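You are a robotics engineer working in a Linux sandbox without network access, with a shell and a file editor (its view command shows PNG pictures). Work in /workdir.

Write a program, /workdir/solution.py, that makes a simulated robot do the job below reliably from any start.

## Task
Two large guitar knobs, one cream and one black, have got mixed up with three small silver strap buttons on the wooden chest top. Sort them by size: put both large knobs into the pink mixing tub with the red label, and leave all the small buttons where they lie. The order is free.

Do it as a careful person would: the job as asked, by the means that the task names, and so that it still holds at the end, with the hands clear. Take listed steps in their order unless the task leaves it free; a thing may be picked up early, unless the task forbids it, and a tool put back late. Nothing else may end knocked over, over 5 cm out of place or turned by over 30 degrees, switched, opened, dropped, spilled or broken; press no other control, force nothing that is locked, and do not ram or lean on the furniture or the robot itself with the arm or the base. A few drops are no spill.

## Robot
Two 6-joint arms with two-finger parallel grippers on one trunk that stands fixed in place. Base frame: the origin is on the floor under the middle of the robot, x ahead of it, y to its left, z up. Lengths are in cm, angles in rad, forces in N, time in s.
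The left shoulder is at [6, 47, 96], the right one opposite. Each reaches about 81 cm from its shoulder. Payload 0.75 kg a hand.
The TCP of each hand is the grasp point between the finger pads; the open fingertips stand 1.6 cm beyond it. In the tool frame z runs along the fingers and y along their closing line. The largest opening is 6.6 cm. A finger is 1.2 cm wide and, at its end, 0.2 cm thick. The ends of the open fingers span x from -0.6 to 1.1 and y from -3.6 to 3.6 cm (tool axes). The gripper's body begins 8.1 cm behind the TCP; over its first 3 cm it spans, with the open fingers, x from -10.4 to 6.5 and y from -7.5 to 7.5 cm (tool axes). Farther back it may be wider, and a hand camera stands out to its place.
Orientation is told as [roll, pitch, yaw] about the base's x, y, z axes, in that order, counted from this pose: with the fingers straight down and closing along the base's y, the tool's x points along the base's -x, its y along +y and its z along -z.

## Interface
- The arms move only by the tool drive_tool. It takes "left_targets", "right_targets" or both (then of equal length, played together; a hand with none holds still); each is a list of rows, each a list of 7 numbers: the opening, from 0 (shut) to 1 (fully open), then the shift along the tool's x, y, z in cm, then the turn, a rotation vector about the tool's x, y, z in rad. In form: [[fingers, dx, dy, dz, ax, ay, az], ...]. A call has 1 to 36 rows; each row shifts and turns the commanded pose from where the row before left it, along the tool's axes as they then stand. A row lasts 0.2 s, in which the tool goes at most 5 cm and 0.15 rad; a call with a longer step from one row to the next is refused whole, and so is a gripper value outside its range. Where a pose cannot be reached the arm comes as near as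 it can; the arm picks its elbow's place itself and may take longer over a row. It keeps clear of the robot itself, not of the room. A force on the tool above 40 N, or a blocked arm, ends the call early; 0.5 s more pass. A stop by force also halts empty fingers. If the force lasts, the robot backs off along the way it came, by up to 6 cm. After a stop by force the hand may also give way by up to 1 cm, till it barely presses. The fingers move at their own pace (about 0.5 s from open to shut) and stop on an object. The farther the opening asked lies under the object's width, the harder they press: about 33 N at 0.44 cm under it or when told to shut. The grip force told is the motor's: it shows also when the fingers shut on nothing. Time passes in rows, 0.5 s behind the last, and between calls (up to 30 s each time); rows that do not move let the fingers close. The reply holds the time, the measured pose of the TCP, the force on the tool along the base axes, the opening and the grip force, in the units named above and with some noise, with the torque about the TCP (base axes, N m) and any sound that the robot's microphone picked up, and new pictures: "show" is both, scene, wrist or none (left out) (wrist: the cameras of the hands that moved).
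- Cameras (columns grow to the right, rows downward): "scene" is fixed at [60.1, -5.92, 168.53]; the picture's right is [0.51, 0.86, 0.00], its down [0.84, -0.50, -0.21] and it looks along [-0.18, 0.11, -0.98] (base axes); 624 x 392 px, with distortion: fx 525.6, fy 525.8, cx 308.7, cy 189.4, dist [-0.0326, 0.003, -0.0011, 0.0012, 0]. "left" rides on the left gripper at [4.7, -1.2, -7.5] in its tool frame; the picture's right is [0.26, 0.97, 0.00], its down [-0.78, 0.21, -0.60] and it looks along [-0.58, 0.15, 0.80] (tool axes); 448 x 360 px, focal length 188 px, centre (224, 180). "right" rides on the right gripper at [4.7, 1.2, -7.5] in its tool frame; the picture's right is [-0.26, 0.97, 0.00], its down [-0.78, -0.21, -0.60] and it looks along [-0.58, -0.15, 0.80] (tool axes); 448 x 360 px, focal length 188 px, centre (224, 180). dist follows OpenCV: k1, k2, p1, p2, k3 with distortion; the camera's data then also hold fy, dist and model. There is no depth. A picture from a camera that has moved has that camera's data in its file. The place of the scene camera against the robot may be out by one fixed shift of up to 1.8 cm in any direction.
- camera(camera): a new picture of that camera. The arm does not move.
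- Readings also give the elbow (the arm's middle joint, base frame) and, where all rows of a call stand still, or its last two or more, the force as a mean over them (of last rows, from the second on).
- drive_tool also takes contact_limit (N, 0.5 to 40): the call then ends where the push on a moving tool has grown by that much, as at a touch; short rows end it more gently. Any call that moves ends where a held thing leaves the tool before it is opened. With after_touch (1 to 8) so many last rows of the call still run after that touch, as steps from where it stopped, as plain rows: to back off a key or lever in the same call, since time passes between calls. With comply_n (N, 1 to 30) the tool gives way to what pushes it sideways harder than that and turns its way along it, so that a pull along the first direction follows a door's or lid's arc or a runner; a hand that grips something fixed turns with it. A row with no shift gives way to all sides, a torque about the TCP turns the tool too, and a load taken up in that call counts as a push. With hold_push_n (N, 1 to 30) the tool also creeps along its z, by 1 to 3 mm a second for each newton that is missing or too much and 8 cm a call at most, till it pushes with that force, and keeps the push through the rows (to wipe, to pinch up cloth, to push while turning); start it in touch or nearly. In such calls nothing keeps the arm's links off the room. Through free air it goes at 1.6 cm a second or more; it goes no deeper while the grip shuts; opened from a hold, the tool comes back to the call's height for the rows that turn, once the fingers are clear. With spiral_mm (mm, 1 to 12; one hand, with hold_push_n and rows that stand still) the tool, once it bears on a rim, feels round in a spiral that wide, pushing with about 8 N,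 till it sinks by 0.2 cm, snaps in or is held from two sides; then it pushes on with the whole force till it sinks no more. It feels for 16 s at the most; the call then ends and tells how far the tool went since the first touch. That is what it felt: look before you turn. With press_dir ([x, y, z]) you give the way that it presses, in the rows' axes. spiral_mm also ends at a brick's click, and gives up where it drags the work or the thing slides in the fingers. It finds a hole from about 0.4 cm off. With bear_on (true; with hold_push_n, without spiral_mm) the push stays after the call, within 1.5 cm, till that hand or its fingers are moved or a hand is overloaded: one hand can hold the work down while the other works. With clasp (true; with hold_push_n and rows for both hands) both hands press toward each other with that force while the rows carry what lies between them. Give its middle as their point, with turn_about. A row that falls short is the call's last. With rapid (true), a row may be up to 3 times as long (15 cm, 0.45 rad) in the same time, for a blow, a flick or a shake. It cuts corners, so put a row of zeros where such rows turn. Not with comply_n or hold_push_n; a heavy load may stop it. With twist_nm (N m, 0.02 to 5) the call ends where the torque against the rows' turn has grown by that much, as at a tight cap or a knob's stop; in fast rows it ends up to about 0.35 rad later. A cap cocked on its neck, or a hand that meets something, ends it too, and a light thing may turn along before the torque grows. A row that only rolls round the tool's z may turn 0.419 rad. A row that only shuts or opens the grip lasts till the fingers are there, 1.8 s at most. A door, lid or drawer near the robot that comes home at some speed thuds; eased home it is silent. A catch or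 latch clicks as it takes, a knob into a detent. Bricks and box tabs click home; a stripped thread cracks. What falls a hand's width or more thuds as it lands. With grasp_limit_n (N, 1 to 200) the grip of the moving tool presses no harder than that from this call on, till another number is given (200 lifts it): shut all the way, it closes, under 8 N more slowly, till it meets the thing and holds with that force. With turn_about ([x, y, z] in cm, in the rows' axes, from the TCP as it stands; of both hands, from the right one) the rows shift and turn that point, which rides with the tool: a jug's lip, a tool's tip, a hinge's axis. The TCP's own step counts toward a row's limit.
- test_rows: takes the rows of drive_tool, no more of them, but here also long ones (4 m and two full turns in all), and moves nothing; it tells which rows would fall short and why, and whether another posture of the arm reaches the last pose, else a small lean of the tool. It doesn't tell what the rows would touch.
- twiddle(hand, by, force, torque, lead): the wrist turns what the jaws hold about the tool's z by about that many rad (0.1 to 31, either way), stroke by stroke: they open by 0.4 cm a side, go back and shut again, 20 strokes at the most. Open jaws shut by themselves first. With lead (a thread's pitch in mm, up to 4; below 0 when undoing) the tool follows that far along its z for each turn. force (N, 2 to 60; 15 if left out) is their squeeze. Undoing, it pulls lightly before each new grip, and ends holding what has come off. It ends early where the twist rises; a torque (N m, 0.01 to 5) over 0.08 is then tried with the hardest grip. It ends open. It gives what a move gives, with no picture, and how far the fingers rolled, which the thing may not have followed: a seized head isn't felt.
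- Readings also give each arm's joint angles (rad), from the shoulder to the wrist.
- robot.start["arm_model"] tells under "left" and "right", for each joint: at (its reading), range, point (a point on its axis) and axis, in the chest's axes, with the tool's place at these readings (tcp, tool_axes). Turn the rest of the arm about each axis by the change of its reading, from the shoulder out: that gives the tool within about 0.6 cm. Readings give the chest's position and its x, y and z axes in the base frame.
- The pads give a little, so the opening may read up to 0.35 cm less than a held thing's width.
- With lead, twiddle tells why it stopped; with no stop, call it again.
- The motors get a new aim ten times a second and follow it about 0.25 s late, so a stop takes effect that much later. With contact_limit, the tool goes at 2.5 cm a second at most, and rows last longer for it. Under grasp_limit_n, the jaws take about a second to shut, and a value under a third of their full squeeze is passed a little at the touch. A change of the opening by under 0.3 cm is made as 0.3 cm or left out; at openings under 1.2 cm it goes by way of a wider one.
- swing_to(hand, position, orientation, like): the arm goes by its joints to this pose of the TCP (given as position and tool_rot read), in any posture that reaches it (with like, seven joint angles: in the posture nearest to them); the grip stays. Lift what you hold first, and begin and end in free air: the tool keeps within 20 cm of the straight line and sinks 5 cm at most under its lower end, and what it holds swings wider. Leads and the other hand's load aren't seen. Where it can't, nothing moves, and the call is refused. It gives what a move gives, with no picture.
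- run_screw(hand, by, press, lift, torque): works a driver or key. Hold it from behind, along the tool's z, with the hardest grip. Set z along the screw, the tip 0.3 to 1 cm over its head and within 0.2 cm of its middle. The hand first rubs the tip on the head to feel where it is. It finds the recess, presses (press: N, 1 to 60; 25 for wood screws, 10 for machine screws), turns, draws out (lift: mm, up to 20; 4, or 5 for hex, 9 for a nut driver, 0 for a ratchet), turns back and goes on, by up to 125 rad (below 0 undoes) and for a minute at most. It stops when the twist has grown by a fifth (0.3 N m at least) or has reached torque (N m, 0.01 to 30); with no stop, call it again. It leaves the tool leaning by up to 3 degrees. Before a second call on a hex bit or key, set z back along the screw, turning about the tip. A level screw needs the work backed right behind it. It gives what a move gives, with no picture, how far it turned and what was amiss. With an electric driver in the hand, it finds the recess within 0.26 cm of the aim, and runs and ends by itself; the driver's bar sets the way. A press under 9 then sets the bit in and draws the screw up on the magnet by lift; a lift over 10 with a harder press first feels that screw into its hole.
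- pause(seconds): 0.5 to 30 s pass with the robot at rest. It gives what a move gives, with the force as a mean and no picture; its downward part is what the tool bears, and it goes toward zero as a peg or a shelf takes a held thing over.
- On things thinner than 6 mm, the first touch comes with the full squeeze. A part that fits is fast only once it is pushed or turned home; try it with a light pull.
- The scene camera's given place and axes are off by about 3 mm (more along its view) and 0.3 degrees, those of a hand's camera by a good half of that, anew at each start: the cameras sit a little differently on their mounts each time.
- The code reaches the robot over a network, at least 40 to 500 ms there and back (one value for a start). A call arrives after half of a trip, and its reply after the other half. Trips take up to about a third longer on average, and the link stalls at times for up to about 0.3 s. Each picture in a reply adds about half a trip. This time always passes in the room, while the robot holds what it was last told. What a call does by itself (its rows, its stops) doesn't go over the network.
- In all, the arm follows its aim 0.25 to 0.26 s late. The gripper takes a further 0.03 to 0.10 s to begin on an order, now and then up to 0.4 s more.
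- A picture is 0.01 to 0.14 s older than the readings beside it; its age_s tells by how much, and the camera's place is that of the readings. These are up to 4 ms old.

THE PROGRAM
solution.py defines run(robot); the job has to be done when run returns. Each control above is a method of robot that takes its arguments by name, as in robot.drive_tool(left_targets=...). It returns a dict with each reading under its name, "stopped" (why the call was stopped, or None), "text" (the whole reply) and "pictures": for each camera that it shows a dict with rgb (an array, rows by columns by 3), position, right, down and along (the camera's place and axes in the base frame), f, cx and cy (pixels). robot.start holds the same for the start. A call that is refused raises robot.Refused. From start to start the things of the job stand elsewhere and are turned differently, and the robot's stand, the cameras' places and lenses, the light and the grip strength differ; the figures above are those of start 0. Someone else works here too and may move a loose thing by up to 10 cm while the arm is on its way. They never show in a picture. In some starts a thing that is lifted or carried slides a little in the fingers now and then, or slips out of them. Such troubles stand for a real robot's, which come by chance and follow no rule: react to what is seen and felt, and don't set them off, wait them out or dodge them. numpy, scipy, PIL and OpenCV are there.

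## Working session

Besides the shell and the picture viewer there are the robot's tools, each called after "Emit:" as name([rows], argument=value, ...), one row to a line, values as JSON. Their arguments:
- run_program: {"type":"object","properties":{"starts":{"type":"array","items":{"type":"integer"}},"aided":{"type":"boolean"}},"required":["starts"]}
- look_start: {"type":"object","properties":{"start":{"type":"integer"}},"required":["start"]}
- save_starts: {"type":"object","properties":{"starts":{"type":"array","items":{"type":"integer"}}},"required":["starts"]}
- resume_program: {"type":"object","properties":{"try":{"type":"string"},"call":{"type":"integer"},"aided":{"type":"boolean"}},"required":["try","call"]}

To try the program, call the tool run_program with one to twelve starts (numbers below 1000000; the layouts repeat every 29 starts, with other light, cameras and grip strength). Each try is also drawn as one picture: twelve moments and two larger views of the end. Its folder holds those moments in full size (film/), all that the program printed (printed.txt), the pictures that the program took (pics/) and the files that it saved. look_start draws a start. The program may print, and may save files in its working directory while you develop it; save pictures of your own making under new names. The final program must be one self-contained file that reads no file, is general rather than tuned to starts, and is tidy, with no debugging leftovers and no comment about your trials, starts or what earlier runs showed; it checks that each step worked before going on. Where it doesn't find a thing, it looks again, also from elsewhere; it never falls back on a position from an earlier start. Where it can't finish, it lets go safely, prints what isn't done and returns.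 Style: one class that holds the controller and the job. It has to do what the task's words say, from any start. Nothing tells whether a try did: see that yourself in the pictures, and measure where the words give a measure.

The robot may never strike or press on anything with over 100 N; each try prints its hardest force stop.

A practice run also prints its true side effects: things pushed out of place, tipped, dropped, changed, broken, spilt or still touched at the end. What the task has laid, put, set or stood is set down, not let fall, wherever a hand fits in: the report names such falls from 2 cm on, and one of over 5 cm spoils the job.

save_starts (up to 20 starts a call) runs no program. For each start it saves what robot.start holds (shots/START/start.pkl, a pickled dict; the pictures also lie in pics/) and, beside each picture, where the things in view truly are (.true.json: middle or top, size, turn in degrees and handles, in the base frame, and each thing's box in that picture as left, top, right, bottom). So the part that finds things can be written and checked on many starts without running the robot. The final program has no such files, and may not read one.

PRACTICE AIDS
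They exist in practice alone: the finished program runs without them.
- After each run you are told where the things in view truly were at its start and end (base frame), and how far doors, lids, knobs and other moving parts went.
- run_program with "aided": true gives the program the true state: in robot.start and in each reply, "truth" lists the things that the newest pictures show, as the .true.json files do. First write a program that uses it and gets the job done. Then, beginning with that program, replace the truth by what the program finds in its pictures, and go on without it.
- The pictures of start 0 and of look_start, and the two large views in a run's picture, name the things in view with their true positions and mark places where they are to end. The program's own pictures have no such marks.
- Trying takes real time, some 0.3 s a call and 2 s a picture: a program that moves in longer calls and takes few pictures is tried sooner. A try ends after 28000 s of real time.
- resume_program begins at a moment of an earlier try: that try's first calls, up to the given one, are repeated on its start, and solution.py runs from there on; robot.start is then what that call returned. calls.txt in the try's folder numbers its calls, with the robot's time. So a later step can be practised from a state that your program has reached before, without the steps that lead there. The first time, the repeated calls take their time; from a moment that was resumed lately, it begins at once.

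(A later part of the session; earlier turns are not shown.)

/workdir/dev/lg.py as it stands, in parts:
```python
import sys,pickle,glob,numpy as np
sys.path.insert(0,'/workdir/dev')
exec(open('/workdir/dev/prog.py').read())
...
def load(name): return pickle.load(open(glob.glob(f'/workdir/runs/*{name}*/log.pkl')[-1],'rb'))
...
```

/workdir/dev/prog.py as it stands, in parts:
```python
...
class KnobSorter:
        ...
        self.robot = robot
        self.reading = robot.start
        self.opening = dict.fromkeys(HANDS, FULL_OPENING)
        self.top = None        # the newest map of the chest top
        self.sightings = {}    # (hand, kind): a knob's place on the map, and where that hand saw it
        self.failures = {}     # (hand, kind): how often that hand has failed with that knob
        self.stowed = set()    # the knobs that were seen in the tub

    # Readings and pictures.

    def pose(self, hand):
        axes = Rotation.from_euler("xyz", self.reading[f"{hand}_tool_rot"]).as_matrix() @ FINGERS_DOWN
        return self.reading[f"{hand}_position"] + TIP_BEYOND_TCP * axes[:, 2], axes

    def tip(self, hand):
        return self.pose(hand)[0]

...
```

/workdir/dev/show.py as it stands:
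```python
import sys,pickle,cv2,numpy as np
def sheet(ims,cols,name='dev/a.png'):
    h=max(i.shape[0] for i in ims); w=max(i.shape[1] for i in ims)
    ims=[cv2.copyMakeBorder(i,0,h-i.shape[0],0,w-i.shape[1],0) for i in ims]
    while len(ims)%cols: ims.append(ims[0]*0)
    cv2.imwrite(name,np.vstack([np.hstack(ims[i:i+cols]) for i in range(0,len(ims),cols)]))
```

```bash
cd /workdir; python3 dev/lg.py 007_start0 | cut -c1-210
```

```text
1 2.7 survey/park/reach l 10 cmd [-6.1 20.4 -4. ] tip [ 37.14  42.15 102.76] D33.6 [-0.01  0.97 -0.71] F [13 -3  6] w 6.59 0.0
2 6.6 survey/park/reach r 15 cmd [ -4.3 -31.  -10.3] tip [ 37.01 -42.27 102.57] D33.4 [0.03 0.96 1.02] F [12  2  6] w 6.59 0.1
3 survey/picture scene cream[46.2 -0.1 75.7] stain[57.  -5.  80.8] black[56.6 16.5 75.7]
4 16.6 pick/reach r 34 cmd [ -3.6  -6.  -21.7] tip [44.08 -2.01 91.18] D54.2 [-0.26  1.07 -2.44] F [-14 -20  -4] w 4.5 0.0
5 17.9 pick/sight_knob/look r 1 cmd [0. 0. 0.] tip [44.15 -1.91 91.18] D54.4 [-0.27  1.08 -2.45] F [-14 -20  -4] w 4.5 0.1
6 pick/sight_knob/look/picture right cream[46.2 -0.1 75.7] stain[57.  -5.  80.8] black[56.6 16.5 75.7]
7 pick/check_tub/picture scene cream[46.2 -0.1 75.7] stain[57.  -5.  80.8] black[56.6 16.5 75.7]
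8 20.2 pick/reach r 3 cmd [ 0.9  1.3 -8.7] tip [45.04 -0.46 82.63] D54.3 [-0.27  0.92 -2.42] F [-6 -7  3] w 4.5 0.0
9 21.5 pick/sight_knob/look r 1 cmd [0. 0. 0.] tip [45.12 -0.38 82.62] D54.3 [-0.27  0.92 -2.42] F [-3 -2  4] w 4.5 0.0
10 pick/sight_knob/look/picture right cream[46.2 -0.1 75.7] stain[57.  -5.  80.8] black[56.6 16.5 75.7]
11 23.4 pick/reach r 4 cmd [ 0.8  0.7 -4.7] tip [45.63  0.19 77.75] D54.9 [-0.28  0.86 -2.4 ] F [-13 -17   4] w 4.5 0.1
12 24.3 pick/reach r 1 cmd [0.3 0.2 0.2] tip [46.05  0.48 78.01] D55.2 [-0.28  0.87 -2.41] F [-16 -21   3] w 4.5 0.1
13 25.6 pick/sight_knob/look r 1 cmd [0. 0. 0.] tip [46.08  0.49 78.02] D55.2 [-0.28  0.87 -2.4 ] F [-14 -19   2] w 4.5 0.1
14 pick/sight_knob/look/picture right cream[53.7  3.8 75.7] stain[57.  -5.  80.8] black[56.6 16.5 75.7]
15 27.1 set_fingers r 2 cmd [0. 0. 0.] tip [46.1   0.5  78.03] D55.2 [-0.28  0.86 -2.41] F [-13 -17   3] w 4.5 0.1
16 29.0 survey/park/lift r 6 cmd [-1.5 -1.7 15.6] tip [44.38 -1.9  90.72] D55.2 [-0.24  1.14 -2.49] F [-1 -1 -8] w 4.5 0.0
17 32.0 survey/park/reach r 11 cmd [-23.8 -34.    3.2] tip [ 37.3  -42.42 103.74] D33.7 [ 0.08  0.96 -2.57] F [12  1  4] w 4.5 0.0
18 survey/picture scene cream[53.7  3.8 75.7] stain[57.  -5.  80.8] black[56.6 16.5 75.7]
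19 38.2 pick/reach l 16 cmd [ 20.9 -16.3 -15.6] tip [53.7  19.39 91.43] D54.2 [-0.31  1.27 -1.89] F [-22  10  -4] w 4.5 0.0
20 39.4 pick/sight_knob/look l 1 cmd [0. 0. 0.] tip [53.77 19.31 91.4 ] D54.3 [-0.31  1.28 -1.89] F [-22   9  -4] w 4.5 0.0
21 pick/sight_knob/look/picture left cream[53.7  3.8 75.7] stain[57.  -5.  80.8] black[56.6 16.5 75.7]
22 pick/check_tub/picture scene cream[53.7  3.8 75.7] stain[57.  -5.  80.8] black[56.6 16.5 75.7]
23 41.7 pick/reach l 4 cmd [ 2.3 -1.5 -9. ] tip [55.93 17.85 82.55] D55.1 [-0.35  1.15 -1.86] F [-23   9   1] w 4.5 0.0
24 43.1 pick/sight_knob/look l 1 cmd [0. 0. 0.] tip [56.   17.82 82.51] D55.1 [-0.35  1.15 -1.86] F [-20  10   2] w 4.5 0.0
25 pick/sight_knob/look/picture left cream[53.7  3.8 75.7] stain[57.  -5.  80.8] black[56.6 16.5 75.7]
26 45.0 pick/reach l 4 cmd [ 0.9 -1.  -4.6] tip [56.9  16.82 77.95] D56.0 [-0.35  1.1  -1.85] F [-24  11   4] w 4.5 0.0
27 46.2 pick/sight_knob/look l 1 cmd [0. 0. 0.] tip [56.95 16.77 77.96] D56.0 [-0.35  1.1  -1.85] F [-22  11   4] w 4.5 0.0
28 pick/sight_knob/look/picture left cream[53.7  3.8 75.7] stain[57.  -5.  80.8] black[56.6 16.5 75.7]
29 47.5 pick/reach l 1 cmd [-0.1 -0.2 -0.5] tip [57.04 16.58 77.59] D56.1 [-0.35  1.09 -1.85] F [-9  6  4] w 4.5 0.0
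30 49.4 pick/touch_down l 16 cmd [-0.1  0.  -6.1] tip [56.86 16.5  75.78] D56.1 [-0.36  1.07 -1.85] F [-6  4 -3] w 4.5 0.1 stopped in row 6 (left hand): the force on the tool changed by as much as was asked; th
31 50.7 pick/sight_knob/look l 1 cmd [0. 0. 0.] tip [56.85 16.49 75.8 ] D56.1 [-0.36  1.07 -1.84] F [ 5 -1 -2] w 4.5 0.2
32 pick/sight_knob/look/picture left cream[53.7  3.8 75.7] stain[57.  -5.  80.8] black[56.6 16.5 75.7]
33 55.0 pick/set_fingers l 2 cmd [0. 0. 0.] tip [56.88 16.44 76.14] D56.2 [-0.36  1.08 -1.85] F [11 -4  1] w 0.0 0.3
34 57.2 pick/lift l 7 cmd [-0.9  0.6  6.9] tip [55.66 16.92 81.64] D55.5 [-0.35  1.16 -1.88] F [ 24 -12  -5] w 0.0 0.1
35 58.5 set_fingers l 2 cmd [0. 0. 0.] tip [55.61 17.05 81.65] D55.5 [-0.35  1.17 -1.88] F [12 -7 -5] w 4.46 0.0
36 60.3 survey/park/lift l 5 cmd [-1.7  1.1 11.9] tip [53.5  18.11 93.11] D55.8 [-0.33  1.39 -1.95] F [-4  0 -9] w 4.46 0.1
37 62.6 survey/park/reach l 8 cmd [-23.2  19.4   5.6] tip [ 36.87  42.25 104.06] D33.4 [-0.02  0.95 -1.95] F [11 -3  6] w 4.46 0.0
38 survey/picture scene cream[53.7  3.8 75.7] stain[57.  -5.  80.8] black[56.6 16.4 75.7]
39 67.9 pick/reach l 11 cmd [ 11.5 -26.8 -14.2] tip [54.07 18.65 91.28] D54.2 [-0.29  1.23 -2.01] F [-21  10  -4] w 4.46 0.1
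40 69.1 pick/sight_knob/look l 1 cmd [0. 0. 0.] tip [54.18 18.48 91.22] D54.4 [-0.29  1.24 -2.01] F [-22  11  -5] w 4.46 0.0
41 pick/sight_knob/look/picture left cream[53.7  3.8 75.7] stain[57.  -5.  80.8] black[56.6 16.4 75.7]
42 70.6 set_fingers l 2 cmd [0. 0. 0.] tip [54.2  18.45 91.25] D54.4 [-0.29  1.24 -2.01] F [-20  10  -3] w 4.46 0.0
43 73.0 survey/park/reach l 8 cmd [-23.2  19.3   9.1] tip [ 37.52  42.02 102.67] D33.6 [-0.02  0.95 -2.  ] F [12 -2  4] w 4.46 0.1
44 survey/picture scene cream[53.7  3.8 75.7] stain[57.  -5.  80.8] black[56.6 16.4 75.7]
45 78.4 pick/reach l 11 cmd [ 12.3 -26.1 -12.3] tip [53.72 18.72 91.14] D53.3 [-0.29  1.17 -2.11] F [-20  10  -4] w 4.46 0.1
46 79.7 pick/sight_knob/look l 1 cmd [0. 0. 0.] tip [53.82 18.65 91.13] D53.4 [-0.29  1.18 -2.11] F [-21  10  -4] w 4.46 0.0
47 pick/sight_knob/look/picture left cream[53.7  3.8 75.7] stain[57.  -5.  80.8] black[56.6 16.4 75.7]
48 81.2 set_fingers l 2 cmd [0. 0. 0.] tip [53.84 18.63 91.16] D53.4 [-0.29  1.18 -2.11] F [-18   8  -3] w 4.46 0.0
49 83.5 survey/park/reach l 8 cmd [-22.6  19.2   9.6] tip [ 37.37  41.69 102.86] D33.6 [-0.01  0.95 -2.12] F [12 -3  4] w 4.46 0.0
50 survey/picture scene cream[53.7  3.8 75.7] stain[57.  -5.  80.8] black[56.6 16.4 75.7]
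51 88.3 pick/reach l 11 cmd [ 12.8 -25.6 -12.6] tip [53.81 18.74 90.92] D52.8 [-0.26  1.13 -2.23] F [-20   9  -3] w 4.46 0.0
52 89.5 pick/sight_knob/look l 1 cmd [0. 0. 0.] tip [53.91 18.65 90.95] D52.9 [-0.26  1.13 -2.23] F [-20  10  -4] w 4.46 0.0
53 pick/sight_knob/look/picture left cream[53.7  3.8 75.7] stain[57.  -5.  80.8] black[56.6 16.4 75.7]
54 pick/check_tub/picture scene cream[53.7  3.8 75.7] stain[57.  -5.  80.8] black[56.6 16.4 75.7]
55 91.6 pick/reach l 3 cmd [ 2.1 -0.9 -7.9] tip [55.65 17.63 83.02] D53.3 [-0.3   1.01 -2.17] F [-20   9   2] w 4.46 0.1
56 92.8 pick/sight_knob/look l 1 cmd [0. 0. 0.] tip [55.79 17.56 82.97] D53.4 [-0.3   1.01 -2.18] F [-20   9   2] w 4.46 0.2
57 pick/sight_knob/look/picture left cream[53.7  3.8 75.7] stain[57.  -5.  80.8] black[56.6 16.4 75.7]
58 94.8 pick/reach l 4 cmd [ 1.1 -0.9 -4.4] tip [56.97 16.95 78.66] D54.4 [-0.3   0.96 -2.16] F [-20  10   4] w 4.46 0.0
59 96.0 pick/sight_knob/look l 1 cmd [0. 0. 0.] tip [57.03 16.92 78.57] D54.4 [-0.3   0.96 -2.17] F [-20   9   4] w 4.46 0.1
60 pick/sight_knob/look/picture left cream[53.7  3.8 75.7] stain[57.  -5.  80.8] black[56.6 16.4 75.7]
61 97.4 pick/reach l 1 cmd [-0.2 -0.4 -0.5] tip [56.89 16.56 78.05] D54.4 [-0.3   0.95 -2.16] F [-20  11   4] w 4.46 0.0
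62 99.8 pick/touch_down l 17 cmd [ 0.  -0.  -6.5] tip [56.95 16.42 75.55] D54.4 [-0.32  0.9  -2.15] F [-1  1 -2] w 4.46 0.1 stopped in row 8 (left hand): the force on the tool changed by as much as was asked; t
63 101.0 pick/sight_knob/look l 1 cmd [0. 0. 0.] tip [56.89 16.44 75.55] D54.5 [-0.32  0.91 -2.15] F [ 1  0 -2] w 4.46 0.1
64 pick/sight_knob/look/picture left cream[53.7  3.8 75.7] stain[57.  -5.  80.8] black[56.6 16.4 75.7]
65 104.5 pick/set_fingers l 2 cmd [0. 0. 0.] tip [56.8  16.43 75.61] D54.4 [-0.32  0.91 -2.15] F [-4  2  0] w 1.77 6.8
66 106.8 pick/lift l 8 cmd [-1.   0.6  7.4] tip [55.64 16.9  81.85] D53.8 [-0.3   1.01 -2.18] F [ 20 -12  -5] w 1.75 6.4
67 110.6 set_down/carry/reach l 14 cmd [-16.6 -10.6  -1.6] tip [38.58  8.24 80.72] D44.2 [-0.12  0.61 -2.81] F [ 13 -15  -7] w 1.75 6.8
68 111.9 set_down/reach l 3 cmd [-0.3 -0.3 -3.2] tip [38.67  7.55 79.56] D43.8 [-0.13  0.53 -2.81] F [ 4 -4  6] w 1.75 6.7
69 113.0 set_down/reach l 2 cmd [-0.5  0.4 -2.1] tip [38.2   7.97 77.48] D43.0 [-0.15  0.46 -2.79] F [ 5 -4  6] w 1.75 6.1
70 115.2 set_down/touch_down l 15 cmd [ 0. -0. -6.] tip [38.27  7.77 75.89] D43.0 [-0.17  0.42 -2.77] F [-4  3 -1] w 1.75 6.4 stopped in row 7 (left hand): the force on the tool changed by as much as was asked;
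71 116.5 set_down/set_fingers l 2 cmd [0. 0. 0.] tip [38.19  7.8  75.88] D43.0 [-0.17  0.42 -2.77] F [-1  1 -2] w 4.45 0.0
72 118.7 set_down/lift l 7 cmd [-0.7  0.8  6.6] tip [37.41  8.61 81.55] D42.5 [-0.13  0.56 -2.81] F [ 12 -13  -7] w 4.45 0.1
73 120.6 survey/park/lift l 6 cmd [-1.3  1.5 12. ] tip [35.64 10.72 92.99] D43.3 [-0.09  0.86 -2.86] F [ -1   3 -10] w 4.45 0.1
74 123.4 survey/park/reach l 10 cmd [-9.5 29.4  9.5] tip [ 37.11  42.21 103.45] D33.4 [-0.04  0.95 -2.67] F [11 -2  1] w 4.45 0.1
75 survey/picture scene cream[53.7  3.8 75.7] stain[57.  -5.  80.8] black[38.8  8.2 75.7]
76 130.0 pick/reach r 17 cmd [-25.   33.8 -21.5] tip [37.06  6.12 90.67] D54.0 [-0.16  0.91 -2.82] F [-10 -20  -3] w 4.5 0.0
77 131.2 pick/sight_knob/look r 1 cmd [0. 0. 0.] tip [37.12  6.28 90.67] D54.2 [-0.16  0.92 -2.82] F [-10 -21  -2] w 4.5 0.1
78 pick/sight_knob/look/picture right cream[53.7  3.8 75.7] stain[57.  -5.  80.8] black[38.8  8.2 75.7]
79 pick/check_tub/picture scene cream[53.7  3.8 75.7] stain[57.  -5.  80.8] black[38.8  8.2 75.7]
80 133.4 pick/reach r 3 cmd [ 0.5  1.3 -8.2] tip [37.62  7.87 83.03] D54.0 [-0.16  0.75 -2.81] F [2 4 5] w 4.5 0.0
81 134.6 pick/sight_knob/look r 1 cmd [0. 0. 0.] tip [37.61  7.86 82.95] D54.0 [-0.16  0.75 -2.81] F [2 3 5] w 4.5 0.0
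82 pick/sight_knob/look/picture right cream[53.7  3.8 75.7] stain[57.  -5.  80.8] black[38.8  8.2 75.7]
83 136.5 pick/reach r 4 cmd [ 0.8  0.6 -5. ] tip [38.18  8.09 77.48] D54.4 [-0.17  0.68 -2.81] F [-12 -19   6] w 4.5 0.0
84 137.4 pick/reach r 1 cmd [0.2 0.5 0.5] tip [38.57  8.73 77.97] D55.0 [-0.16  0.7  -2.81] F [-13 -23   4] w 4.5 0.0
85 138.7 pick/sight_knob/look r 1 cmd [0. 0. 0.] tip [38.59  8.75 78.02] D55.0 [-0.16  0.7  -2.81] F [-13 -21   3] w 4.5 0.1
86 pick/sight_knob/look/picture right cream[53.7  3.8 75.7] stain[57.  -5.  80.8] black[38.8  8.2 75.7]
87 140.0 pick/reach r 1 cmd [-0.1 -0.2 -0.6] tip [38.58  8.76 77.78] D54.9 [-0.16  0.69 -2.81] F [2 5 4] w 4.5 0.0
88 140.9 pick/reach r 1 cmd [-0.1 -0.2 -0.3] tip [38.44  8.48 77.19] D54.7 [-0.16  0.67 -2.81] F [3 8 4] w 4.5 0.0
89 142.8 pick/touch_down r 15 cmd [-0.  -0.  -5.7] tip [38.42  8.33 75.58] D54.7 [-0.17  0.65 -2.8 ] F [ 5 13 -4] w 4.5 0.0 stopped in row 5 (right hand): the force on the tool changed by as much as was asked; 
90 144.0 pick/sight_knob/look r 1 cmd [0. 0. 0.] tip [38.38  8.22 75.55] D54.6 [-0.17  0.66 -2.8 ] F [ 7 12 -5] w 4.5 0.1
91 pick/sight_knob/look/picture right cream[53.7  3.8 75.7] stain[57.  -5.  80.8] black[38.8  8.2 75.7]
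92 147.1 pick/set_fingers r 2 cmd [0. 0. 0.] tip [38.28  7.93 75.4 ] D54.6 [-0.17  0.67 -2.8 ] F [4 8 0] w 2.07 7.2
93 149.4 pick/lift r 8 cmd [-0.7 -1.1  7.6] tip [37.72  6.79 82.16] D53.7 [-0.16  0.76 -2.82] F [10 21 -6] w 2.07 6.8
94 151.5 put_in_tub/lift r 4 cmd [-1.  -1.7 11.4] tip [36.56  4.64 93.01] D53.8 [-0.13  0.99 -2.86] F [-1 -2 -8] w 2.07 7.1
95 154.3 put_in_tub/reach r 8 cmd [ 17.8 -12.1  -2. ] tip [55.27 -3.65 93.72] D56.3 [-0.13  0.91 -2.85] F [-8 -8 -3] w 0.0 16.7 stopped in row 8 (right hand): the held thing left the tool; the commanded pose is
96 155.6 set_fingers r 2 cmd [0. 0. 0.] tip [55.24 -3.66 93.68] D56.3 [-0.14  0.91 -2.84] F [-5 -5 -2] w 4.54 0.2
97 158.6 survey/park/reach r 11 cmd [-30.6 -28.7   7.5] tip [ 37.41 -42.15 102.87] D33.4 [ 0.04  0.94 -2.74] F [12  3  3] w 4.54 0.0
98 survey/picture scene cream[53.7  3.8 75.7] stain[57.  -5.  80.8] black[54.4 -0.5 75.7]
99 164.1 pick/reach l 14 cmd [  3.9 -37.4 -12.2] tip [51.22  7.42 90.87] D53.8 [-0.17  0.97 -2.7 ] F [-18  15  -4] w 4.45 0.1
100 165.3 pick/sight_knob/look l 1 cmd [0. 0. 0.] tip [51.32  7.3  90.83] D53.9 [-0.17  0.97 -2.71] F [-19  15  -2] w 4.45 0.0
101 pick/sight_knob/look/picture left cream[53.7  3.8 75.7] stain[57.  -5.  80.8] black[54.4 -0.5 75.7]
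102 pick/check_tub/picture scene cream[53.7  3.8 75.7] stain[57.  -5.  80.8] black[54.4 -0.5 75.7]
103 167.5 pick/reach l 3 cmd [ 1.9 -2.1 -8.4] tip [53.08  5.27 82.39] D55.1 [-0.2   0.87 -2.68] F [-19  16   2] w 4.45 0.1
104 168.8 pick/sight_knob/look l 1 cmd [0. 0. 0.] tip [53.12  5.15 82.3 ] D55.2 [-0.2   0.87 -2.68] F [-19  16   3] w 4.45 0.0
105 pick/sight_knob/look/picture left cream[53.7  3.8 75.7] stain[57.  -5.  80.8] black[54.4 -0.5 75.7]
106 170.8 pick/reach l 4 cmd [ 0.8 -1.2 -4.3] tip [53.97  3.88 77.95] D56.4 [-0.2   0.84 -2.68] F [-20  18   4] w 4.45 0.0
107 172.0 pick/sight_knob/look l 1 cmd [0. 0. 0.] tip [53.98  3.83 77.95] D56.4 [-0.2   0.84 -2.68] F [-19  16   4] w 4.45 0.1
108 pick/sight_knob/look/picture left cream[53.7  3.8 75.7] stain[57.  -5.  80.8] black[54.4 -0.5 75.7]
109 173.3 pick/reach l 1 cmd [-0.2 -0.1 -0.5] tip [54.01  3.53 77.85] D56.4 [-0.2   0.83 -2.68] F [-4  5  6] w 4.45 0.1
110 174.2 pick/reach l 1 cmd [-0.3  0.2 -0.4] tip [53.73  3.72 77.11] D56.1 [-0.2   0.81 -2.68] F [11 -8  2] w 4.45 0.1
111 176.2 pick/touch_down l 15 cmd [-0.   0.  -5.6] tip [53.58  3.72 75.81] D56.0 [-0.21  0.78 -2.67] F [-5  3 -2] w 4.45 0.0 stopped in row 6 (left hand): the force on the tool changed by as much as was asked;
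112 177.4 pick/sight_knob/look l 1 cmd [0. 0. 0.] tip [53.59  3.71 75.83] D56.1 [-0.21  0.79 -2.67] F [-4  3 -1] w 4.45 0.1
113 pick/sight_knob/look/picture left cream[53.7  3.8 75.7] stain[57.  -5.  80.8] black[54.4 -0.5 75.7]
114 180.7 pick/set_fingers l 2 cmd [0. 0. 0.] tip [53.62  3.7  75.86] D56.1 [-0.21  0.78 -2.67] F [ 8 -6  0] w 1.65 4.6
115 183.0 pick/lift l 8 cmd [-0.8  0.8  7.2] tip [52.57  4.44 81.69] D55.3 [-0.2   0.87 -2.69] F [ 22 -18  -6] w 1.65 4.3
116 185.4 set_down/carry/reach l 7 cmd [-14.3   3.8  -1. ] tip [38.55  8.12 80.94] D43.6 [-0.14  0.57 -2.79] F [ 13 -13  -6] w 1.65 4.8
117 186.7 set_down/reach l 3 cmd [-0.3 -0.2 -3.4] tip [38.65  7.57 79.55] D43.2 [-0.16  0.48 -2.78] F [ 3 -3  6] w 1.65 4.9
118 187.8 set_down/reach l 2 cmd [-0.5  0.4 -2.1] tip [38.22  7.93 77.5 ] D42.4 [-0.18  0.42 -2.76] F [ 5 -4  6] w 1.65 4.5
119 190.1 set_down/touch_down l 16 cmd [ 0.1 -0.1 -6. ] tip [38.29  7.57 76.02] D42.4 [-0.21  0.36 -2.73] F [-2  2 -2] w 1.61 8.9 stopped in row 8 (left hand): the force on the tool changed by as much as was as
120 191.4 set_down/set_fingers l 2 cmd [0. 0. 0.] tip [38.2   7.58 75.99] D42.4 [-0.21  0.36 -2.72] F [-1 -1 -2] w 4.52 0.1
121 193.6 set_down/lift l 7 cmd [-0.7  0.8  6.5] tip [37.52  8.49 81.48] D41.9 [-0.15  0.5  -2.8 ] F [ 11 -12  -7] w 4.52 0.1
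122 195.5 survey/park/lift l 6 cmd [-1.3  1.6 12. ] tip [35.7  10.51 93.11] D42.7 [-0.1   0.81 -2.85] F [-2  1 -9] w 4.52 0.1
123 198.2 survey/park/reach l 10 cmd [-9.3 29.4 10. ] tip [ 37.05  42.22 103.37] D33.5 [-0.04  0.96 -2.67] F [ 9 -2  1] w 4.52 0.0
124 survey/picture scene cream[38.9  8.  75.7] stain[57.  -5.  80.8] black[54.4 -0.5 75.7]
125 204.5 pick/reach r 17 cmd [-21.1  39.1 -17.8] tip [37.31  5.91 90.7 ] D54.3 [-0.22  0.95 -2.68] F [-10 -19  -2] w 4.54 0.2
126 205.8 pick/sight_knob/look r 1 cmd [0. 0. 0.] tip [37.29  5.93 90.69] D54.3 [-0.22  0.95 -2.68] F [-3 -6  2] w 4.54 0.2
127 pick/sight_knob/look/picture right cream[38.9  8.  75.7] stain[57.  -5.  80.8] black[54.4 -0.5 75.7]
128 pick/check_tub/picture scene cream[38.9  8.  75.7] stain[57.  -5.  80.8] black[54.4 -0.5 75.7]
129 208.1 pick/reach r 3 cmd [ 0.5  1.5 -8.2] tip [37.76  7.56 82.82] D54.1 [-0.23  0.77 -2.65] F [-2 -5  5] w 4.54 0.1
130 209.4 pick/sight_knob/look r 1 cmd [0. 0. 0.] tip [37.77  7.55 82.63] D54.1 [-0.23  0.77 -2.65] F [-5 -9  5] w 4.54 0.0
131 pick/sight_knob/look/picture right cream[38.9  8.  75.7] stain[57.  -5.  80.8] black[54.4 -0.5 75.7]
132 211.3 pick/reach r 4 cmd [ 0.8  0.7 -4.7] tip [38.34  8.15 77.8 ] D54.8 [-0.24  0.72 -2.64] F [-10 -20   5] w 4.54 0.1
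133 212.5 pick/sight_knob/look r 1 cmd [0. 0. 0.] tip [38.39  8.18 77.8 ] D54.9 [-0.24  0.72 -2.64] F [-10 -19   5] w 4.54 0.0
134 pick/sight_knob/look/picture right cream[38.9  8.  75.7] stain[57.  -5.  80.8] black[54.4 -0.5 75.7]
135 213.8 pick/reach r 1 cmd [ 0.2  0.1 -0.3] tip [38.56  8.21 77.35] D55.0 [-0.24  0.72 -2.64] F [-11 -20   5] w 4.54 0.0
136 216.1 pick/touch_down r 15 cmd [ 0.   0.  -5.8] tip [38.67  8.38 75.28] D55.1 [-0.25  0.69 -2.63] F [-4 -9  0] w 4.56 0.1 stopped in row 8 (right hand): the force on the tool changed by as much as was asked
137 217.4 pick/sight_knob/look r 1 cmd [0. 0. 0.] tip [38.66  8.32 75.29] D55.2 [-0.25  0.69 -2.63] F [ -6 -14   0] w 4.54 0.2
138 pick/sight_knob/look/picture right cream[38.9  8.  75.7] stain[57.  -5.  80.8] black[54.4 -0.5 75.7]
139 220.5 pick/set_fingers r 2 cmd [0. 0. 0.] tip [38.66  8.25 75.35] D55.2 [-0.25  0.7  -2.62] F [ -9 -17   1] w 2.38 5.8
140 222.9 pick/lift r 8 cmd [-0.6 -1.   7.7] tip [38.03  6.91 81.31] D54.2 [-0.23  0.79 -2.66] F [13 23 -8] w 2.38 6.3
141 225.2 put_in_tub/lift r 5 cmd [-1.  -1.9 12.2] tip [36.77  4.73 93.06] D54.3 [-0.19  1.02 -2.72] F [ 0  0 -8] w 2.3 8.9
142 227.5 put_in_tub/reach r 8 cmd [ 18.2 -11.5  -1.8] tip [56.32 -4.22 93.66] D56.6 [-0.14  0.91 -2.84] F [-21 -20  -5] w 2.3 9.1
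143 228.4 put_in_tub/reach r 1 cmd [ 0.2 -0.3 -2.6] tip [56.8  -4.39 91.63] D56.6 [-0.17  0.89 -2.82] F [4 4 7] w 2.3 8.8
144 229.6 put_in_tub/sight_tub/look r 1 cmd [0. 0. 0.] tip [56.81 -4.39 91.5 ] D56.5 [-0.17  0.89 -2.82] F [4 3 6] w 2.3 9.3
145 put_in_tub/sight_tub/look/picture right cream[56.8 -4.5 91.8] stain[57.  -5.  80.8] black[54.4 -0.5 75.7]
146 231.5 put_in_tub/reach r 3 cmd [ 0.1 -0.3 -3.5] tip [56.71 -4.65 88.03] D55.6 [-0.18  0.79 -2.8 ] F [0 1 5] w 2.3 8.5
147 232.8 put_in_tub/sight_tub/look r 1 cmd [0. 0. 0.] tip [56.68 -4.68 87.8 ] D55.6 [-0.18  0.79 -2.81] F [-7 -6  2] w 2.3 8.4
148 put_in_tub/sight_tub/look/picture right cream[56.7 -4.8 88.2] stain[57.  -5.  80.8] black[54.4 -0.5 75.7]
149 234.2 put_in_tub/reach r 2 cmd [ 0.6  0.3 -2.7] tip [57.15 -4.51 84.72] D55.9 [-0.18  0.76 -2.81] F [-19 -16   2] w 2.3 8.5
150 235.2 put_in_tub/reach r 1 cmd [0.2 0.1 0.4] tip [57.42 -4.29 85.26] D56.1 [-0.18  0.77 -2.81] F [-21 -19   0] w 2.3 8.6
151 236.4 put_in_tub/sight_tub/look r 1 cmd [0. 0. 0.] tip [57.44 -4.28 85.27] D56.1 [-0.18  0.77 -2.81] F [-20 -16   1] w 2.3 8.0
152 put_in_tub/sight_tub/look/picture right cream[57.5 -4.4 85.6] stain[57.  -5.  80.8] black[54.4 -0.5 75.7]
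153 238.8 put_in_tub/set_fingers r 2 cmd [0. 0. 0.] tip [57.42 -4.32 85.26] D56.1 [-0.18  0.78 -2.81] F [-10  -9  -1] w 3.1 0.2 heard: thud
154 240.1 put_in_tub/lift r 3 cmd [-0.9 -0.7  8.3] tip [56.3  -5.43 90.39] D56.4 [-0.16  0.93 -2.84] F [-1 -1 -9] w 3.1 0.0
155 241.5 put_in_tub/set_fingers r 2 cmd [0. 0. 0.] tip [56.27 -5.46 90.49] D56.4 [-0.16  0.93 -2.84] F [ 1  0 -9] w 6.59 0.1
156 242.7 put_in_tub/look r 1 cmd [0. 0. 0.] tip [56.27 -5.44 90.58] D56.4 [-0.16  0.93 -2.84] F [ 1  1 -8] w 6.59 0.0
157 put_in_tub/look/picture right cream[57.9 -4.1 76.1] stain[57.  -5.  80.8] black[54.4 -0.5 75.7]
158 246.1 survey/park/reach r 11 cmd [-31.2 -27.6   8. ] tip [ 37.09 -42.5  103.77] D33.4 [ 0.07  0.95 -2.76] F [12  2  3] w 6.59 0.1
159 survey/picture scene cream[57.9 -4.1 76.1] stain[57.  -5.  80.8] black[54.4 -0.5 75.7]
```

```bash
cd /workdir; cat > dev/pics.py <<'E'
import sys;sys.path.insert(0,'/workdir/dev')
from lg import *
from show import sheet
L=load(sys.argv[1]); ids=[int(a) for a in sys.argv[2:]]
ims=[]
for i,(who,n,k,r) in enumerate(L):
    if n=='camera' and (i in ids or (not ids and k['camera']!='scene')):
        im=r['pictures'][k['camera']]['rgb'][...,::-1].copy()
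        if k['camera']!='scene' and not ids: im=im[30:280,80:380].copy()
        cv2.putText(im,str(i),(5,20),0,.6,(0,255,0),2); ims.append(im)
sheet(ims,6 if not ids else 3,'/workdir/dev/a.png')
E
python3 dev/pics.py 007_start0
```

```text
(no output)
```

View /workdir/dev/a.png

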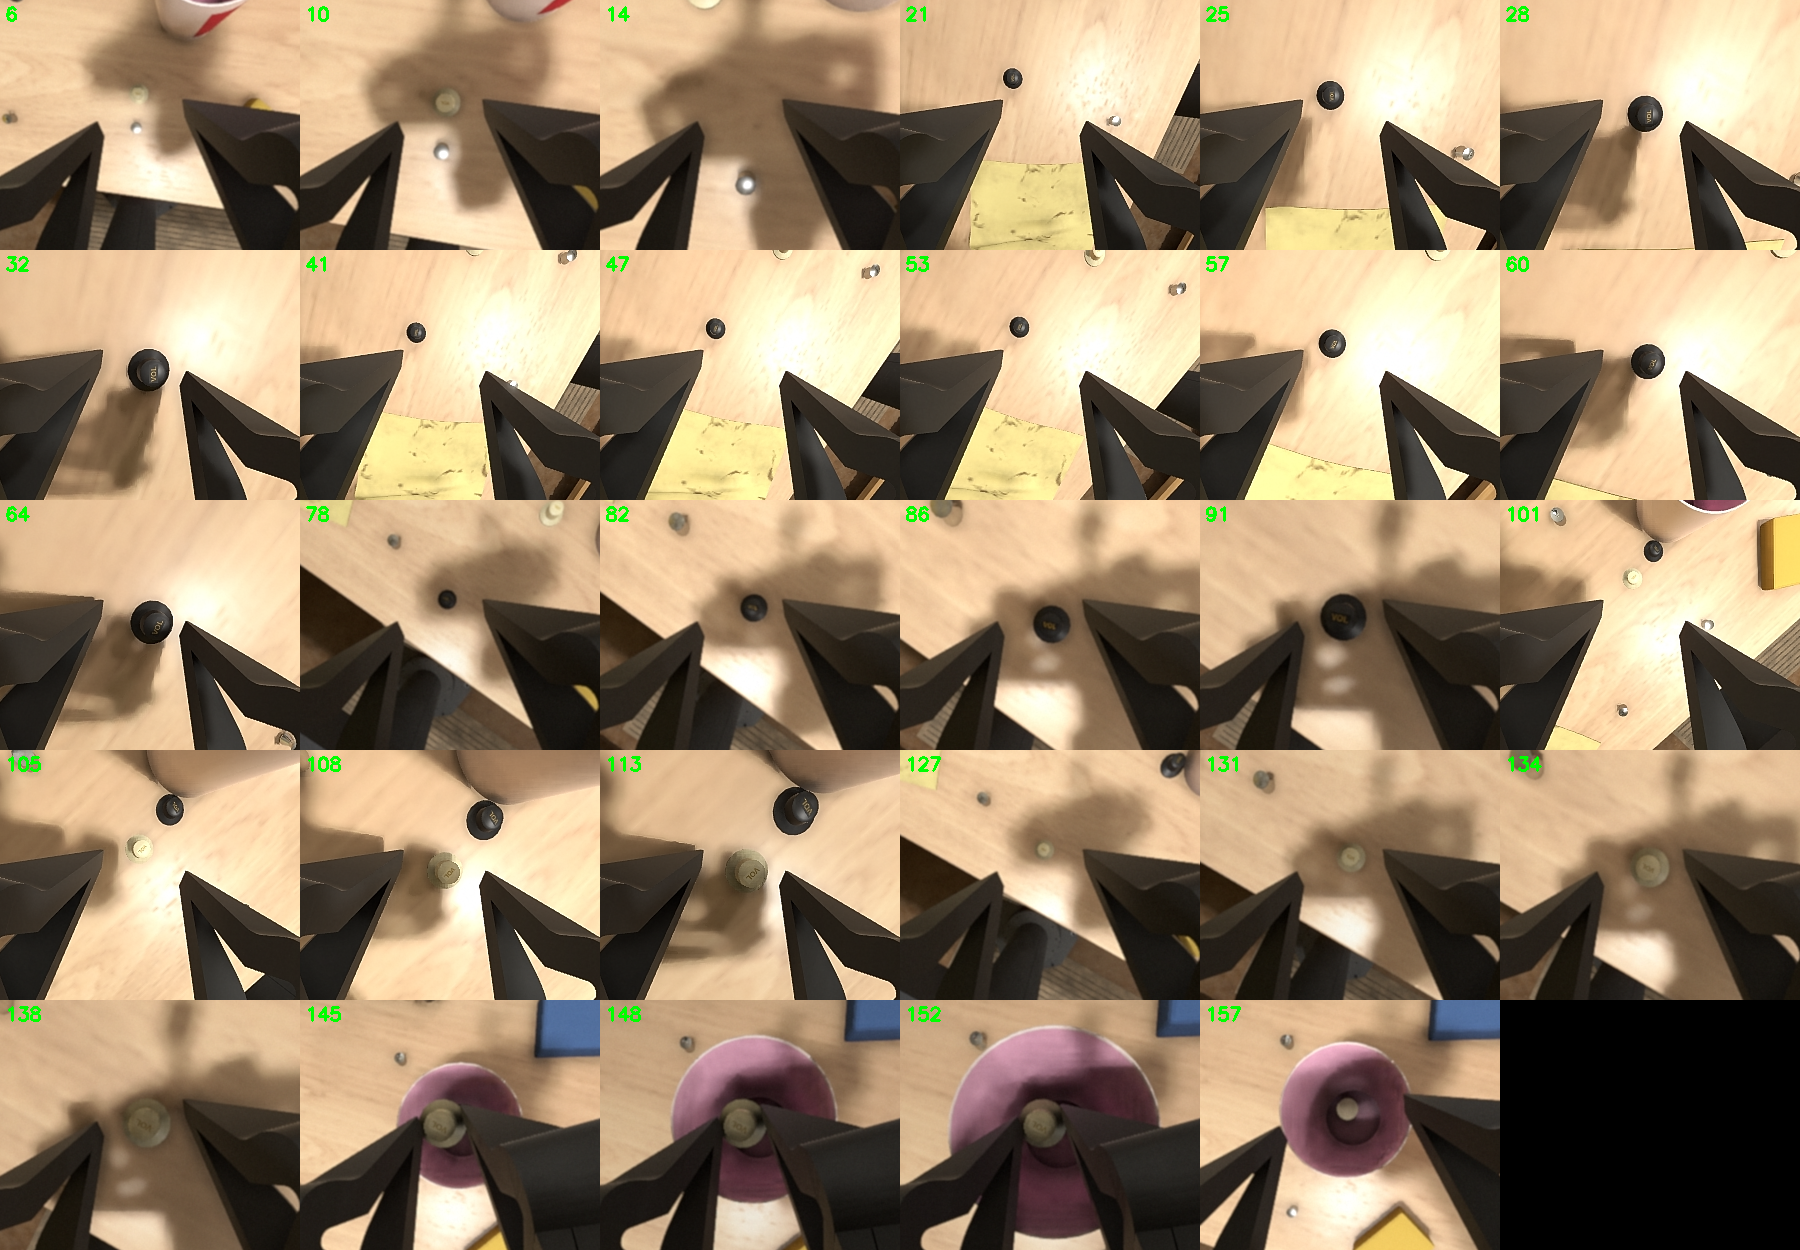

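```bash
cd /workdir; cat > dev/t_clip.py <<'E'
import sys;sys.path.insert(0,'/workdir/dev')
from lg import *
from show import sheet
L=load('007_start0'); ims=[]
for i in (41,101,105,6):
    p=list(L[i][3]['pictures'].values())[0]; rgb=p['rgb'].astype('f')
    r,g,b=np.moveaxis(np.log(6+cv2.GaussianBlur(rgb,(0,0),.7)),-1,0)
    gr=g-.56*r-.44*b
    ims+=[p['rgb'][...,::-1].copy(),cv2.applyColorMap(np.clip(128+gr*1200,0,255).astype('uint8'),cv2.COLORMAP_JET),cv2.cvtColor(((rgb>=252)*255).astype('uint8'),cv2.COLOR_RGB2BGR),cv2.cvtColor(p['rgb'][...,2].copy(),8)]
    print(i,np.percentile(rgb.reshape(-1,3),[50,75,90,99,100],axis=0).T)
sheet(ims,4)
E
python3 dev/t_clip.py
```

```text
41 [[147. 253. 255. 255. 255.]
 [124. 222. 244. 255. 255.]
 [100. 164. 197. 239. 255.]]
101 [[140. 253. 255. 255. 255.]
 [110. 217. 240. 255. 255.]
 [ 86. 164. 194. 238. 255.]]
105 [[162. 247. 255. 255. 255.]
 [127. 210. 226. 255. 255.]
 [ 95. 162. 181. 226. 255.]]
6 [[130. 234. 242. 255. 255.]
 [102. 196. 207. 245. 255.]
 [ 77. 153. 163. 217. 255.]]
```

View /workdir/dev/a.png

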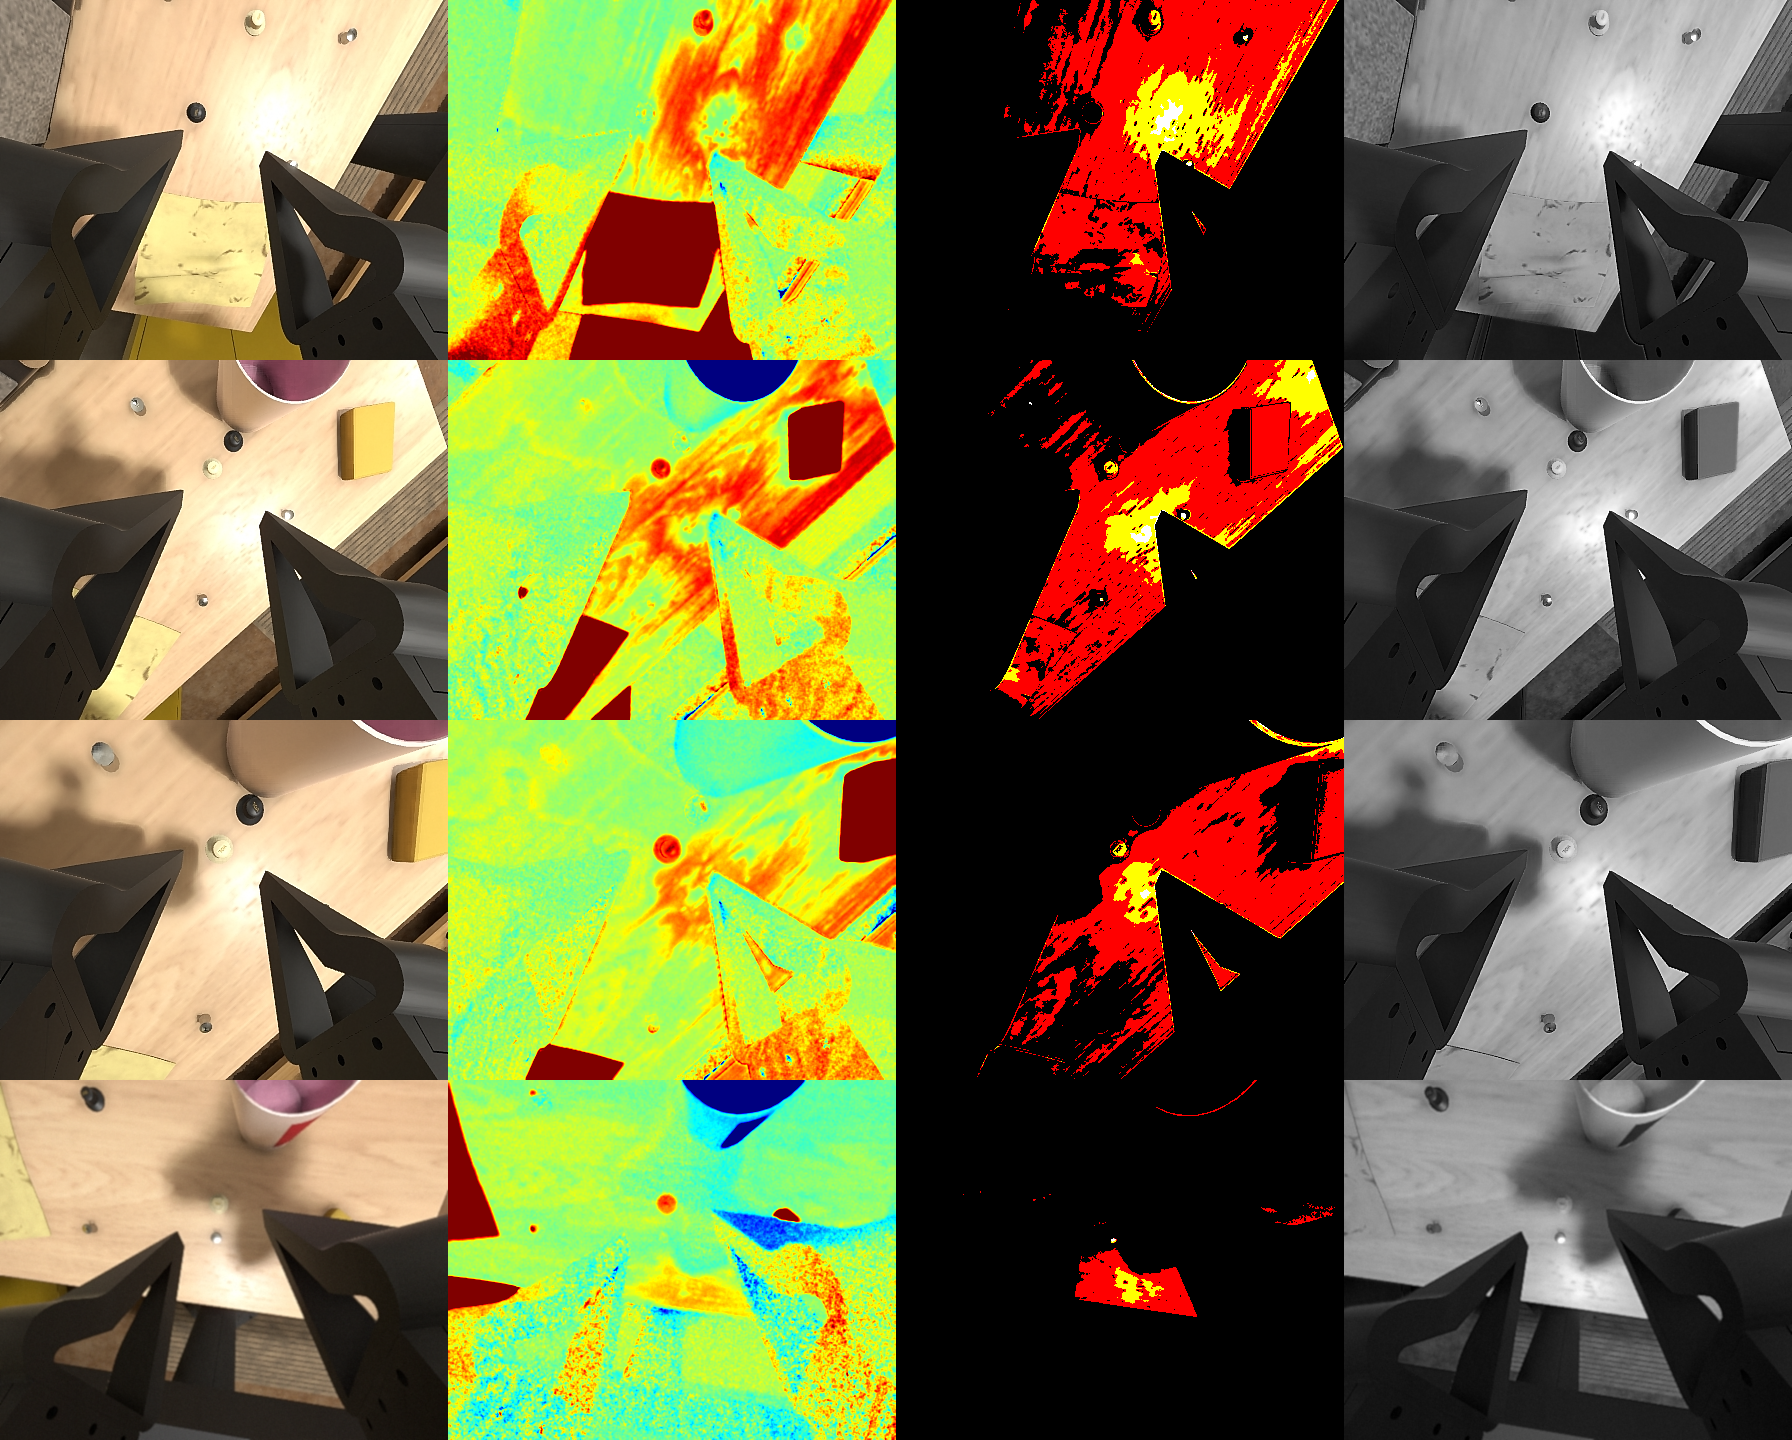

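```bash
cd /workdir; python3 - <<'E'
import sys;sys.path.insert(0,'/workdir/dev')
from lg import *
from show import sheet
L=load('007_start0'); ims=[]
for i in (98,159,7,22):
    p=L[i][3]['pictures']['scene']; im=p['rgb'][...,::-1].copy()
    ims.append(cv2.resize(im[180:340,220:400],None,fx=4,fy=4,interpolation=cv2.INTER_CUBIC) if i>50 else im)
sheet(ims,2)
import json,glob
print(np.array([pickle.load(open(f'shots/{i}/start.pkl','rb'))['pictures']['scene']['position'] for i in range(0,40,2)]).round(0).tolist())
E
```

```text
[[60.0, -6.0, 169.0], [33.0, -14.0, 168.0], [60.0, 6.0, 169.0], [60.0, -10.0, 167.0], [46.0, 17.0, 166.0], [48.0, 23.0, 164.0], [60.0, 4.0, 170.0], [53.0, 24.0, 166.0], [49.0, -20.0, 166.0], [67.0, 6.0, 169.0], [58.0, 1.0, 168.0], [50.0, 2.0, 170.0], [59.0, -2.0, 166.0], [52.0, -21.0, 164.0], [56.0, -20.0, 166.0], [48.0, -26.0, 167.0], [46.0, -21.0, 168.0], [27.0, -6.0, 168.0], [45.0, -12.0, 169.0], [45.0, 2.0, 169.0]]
```

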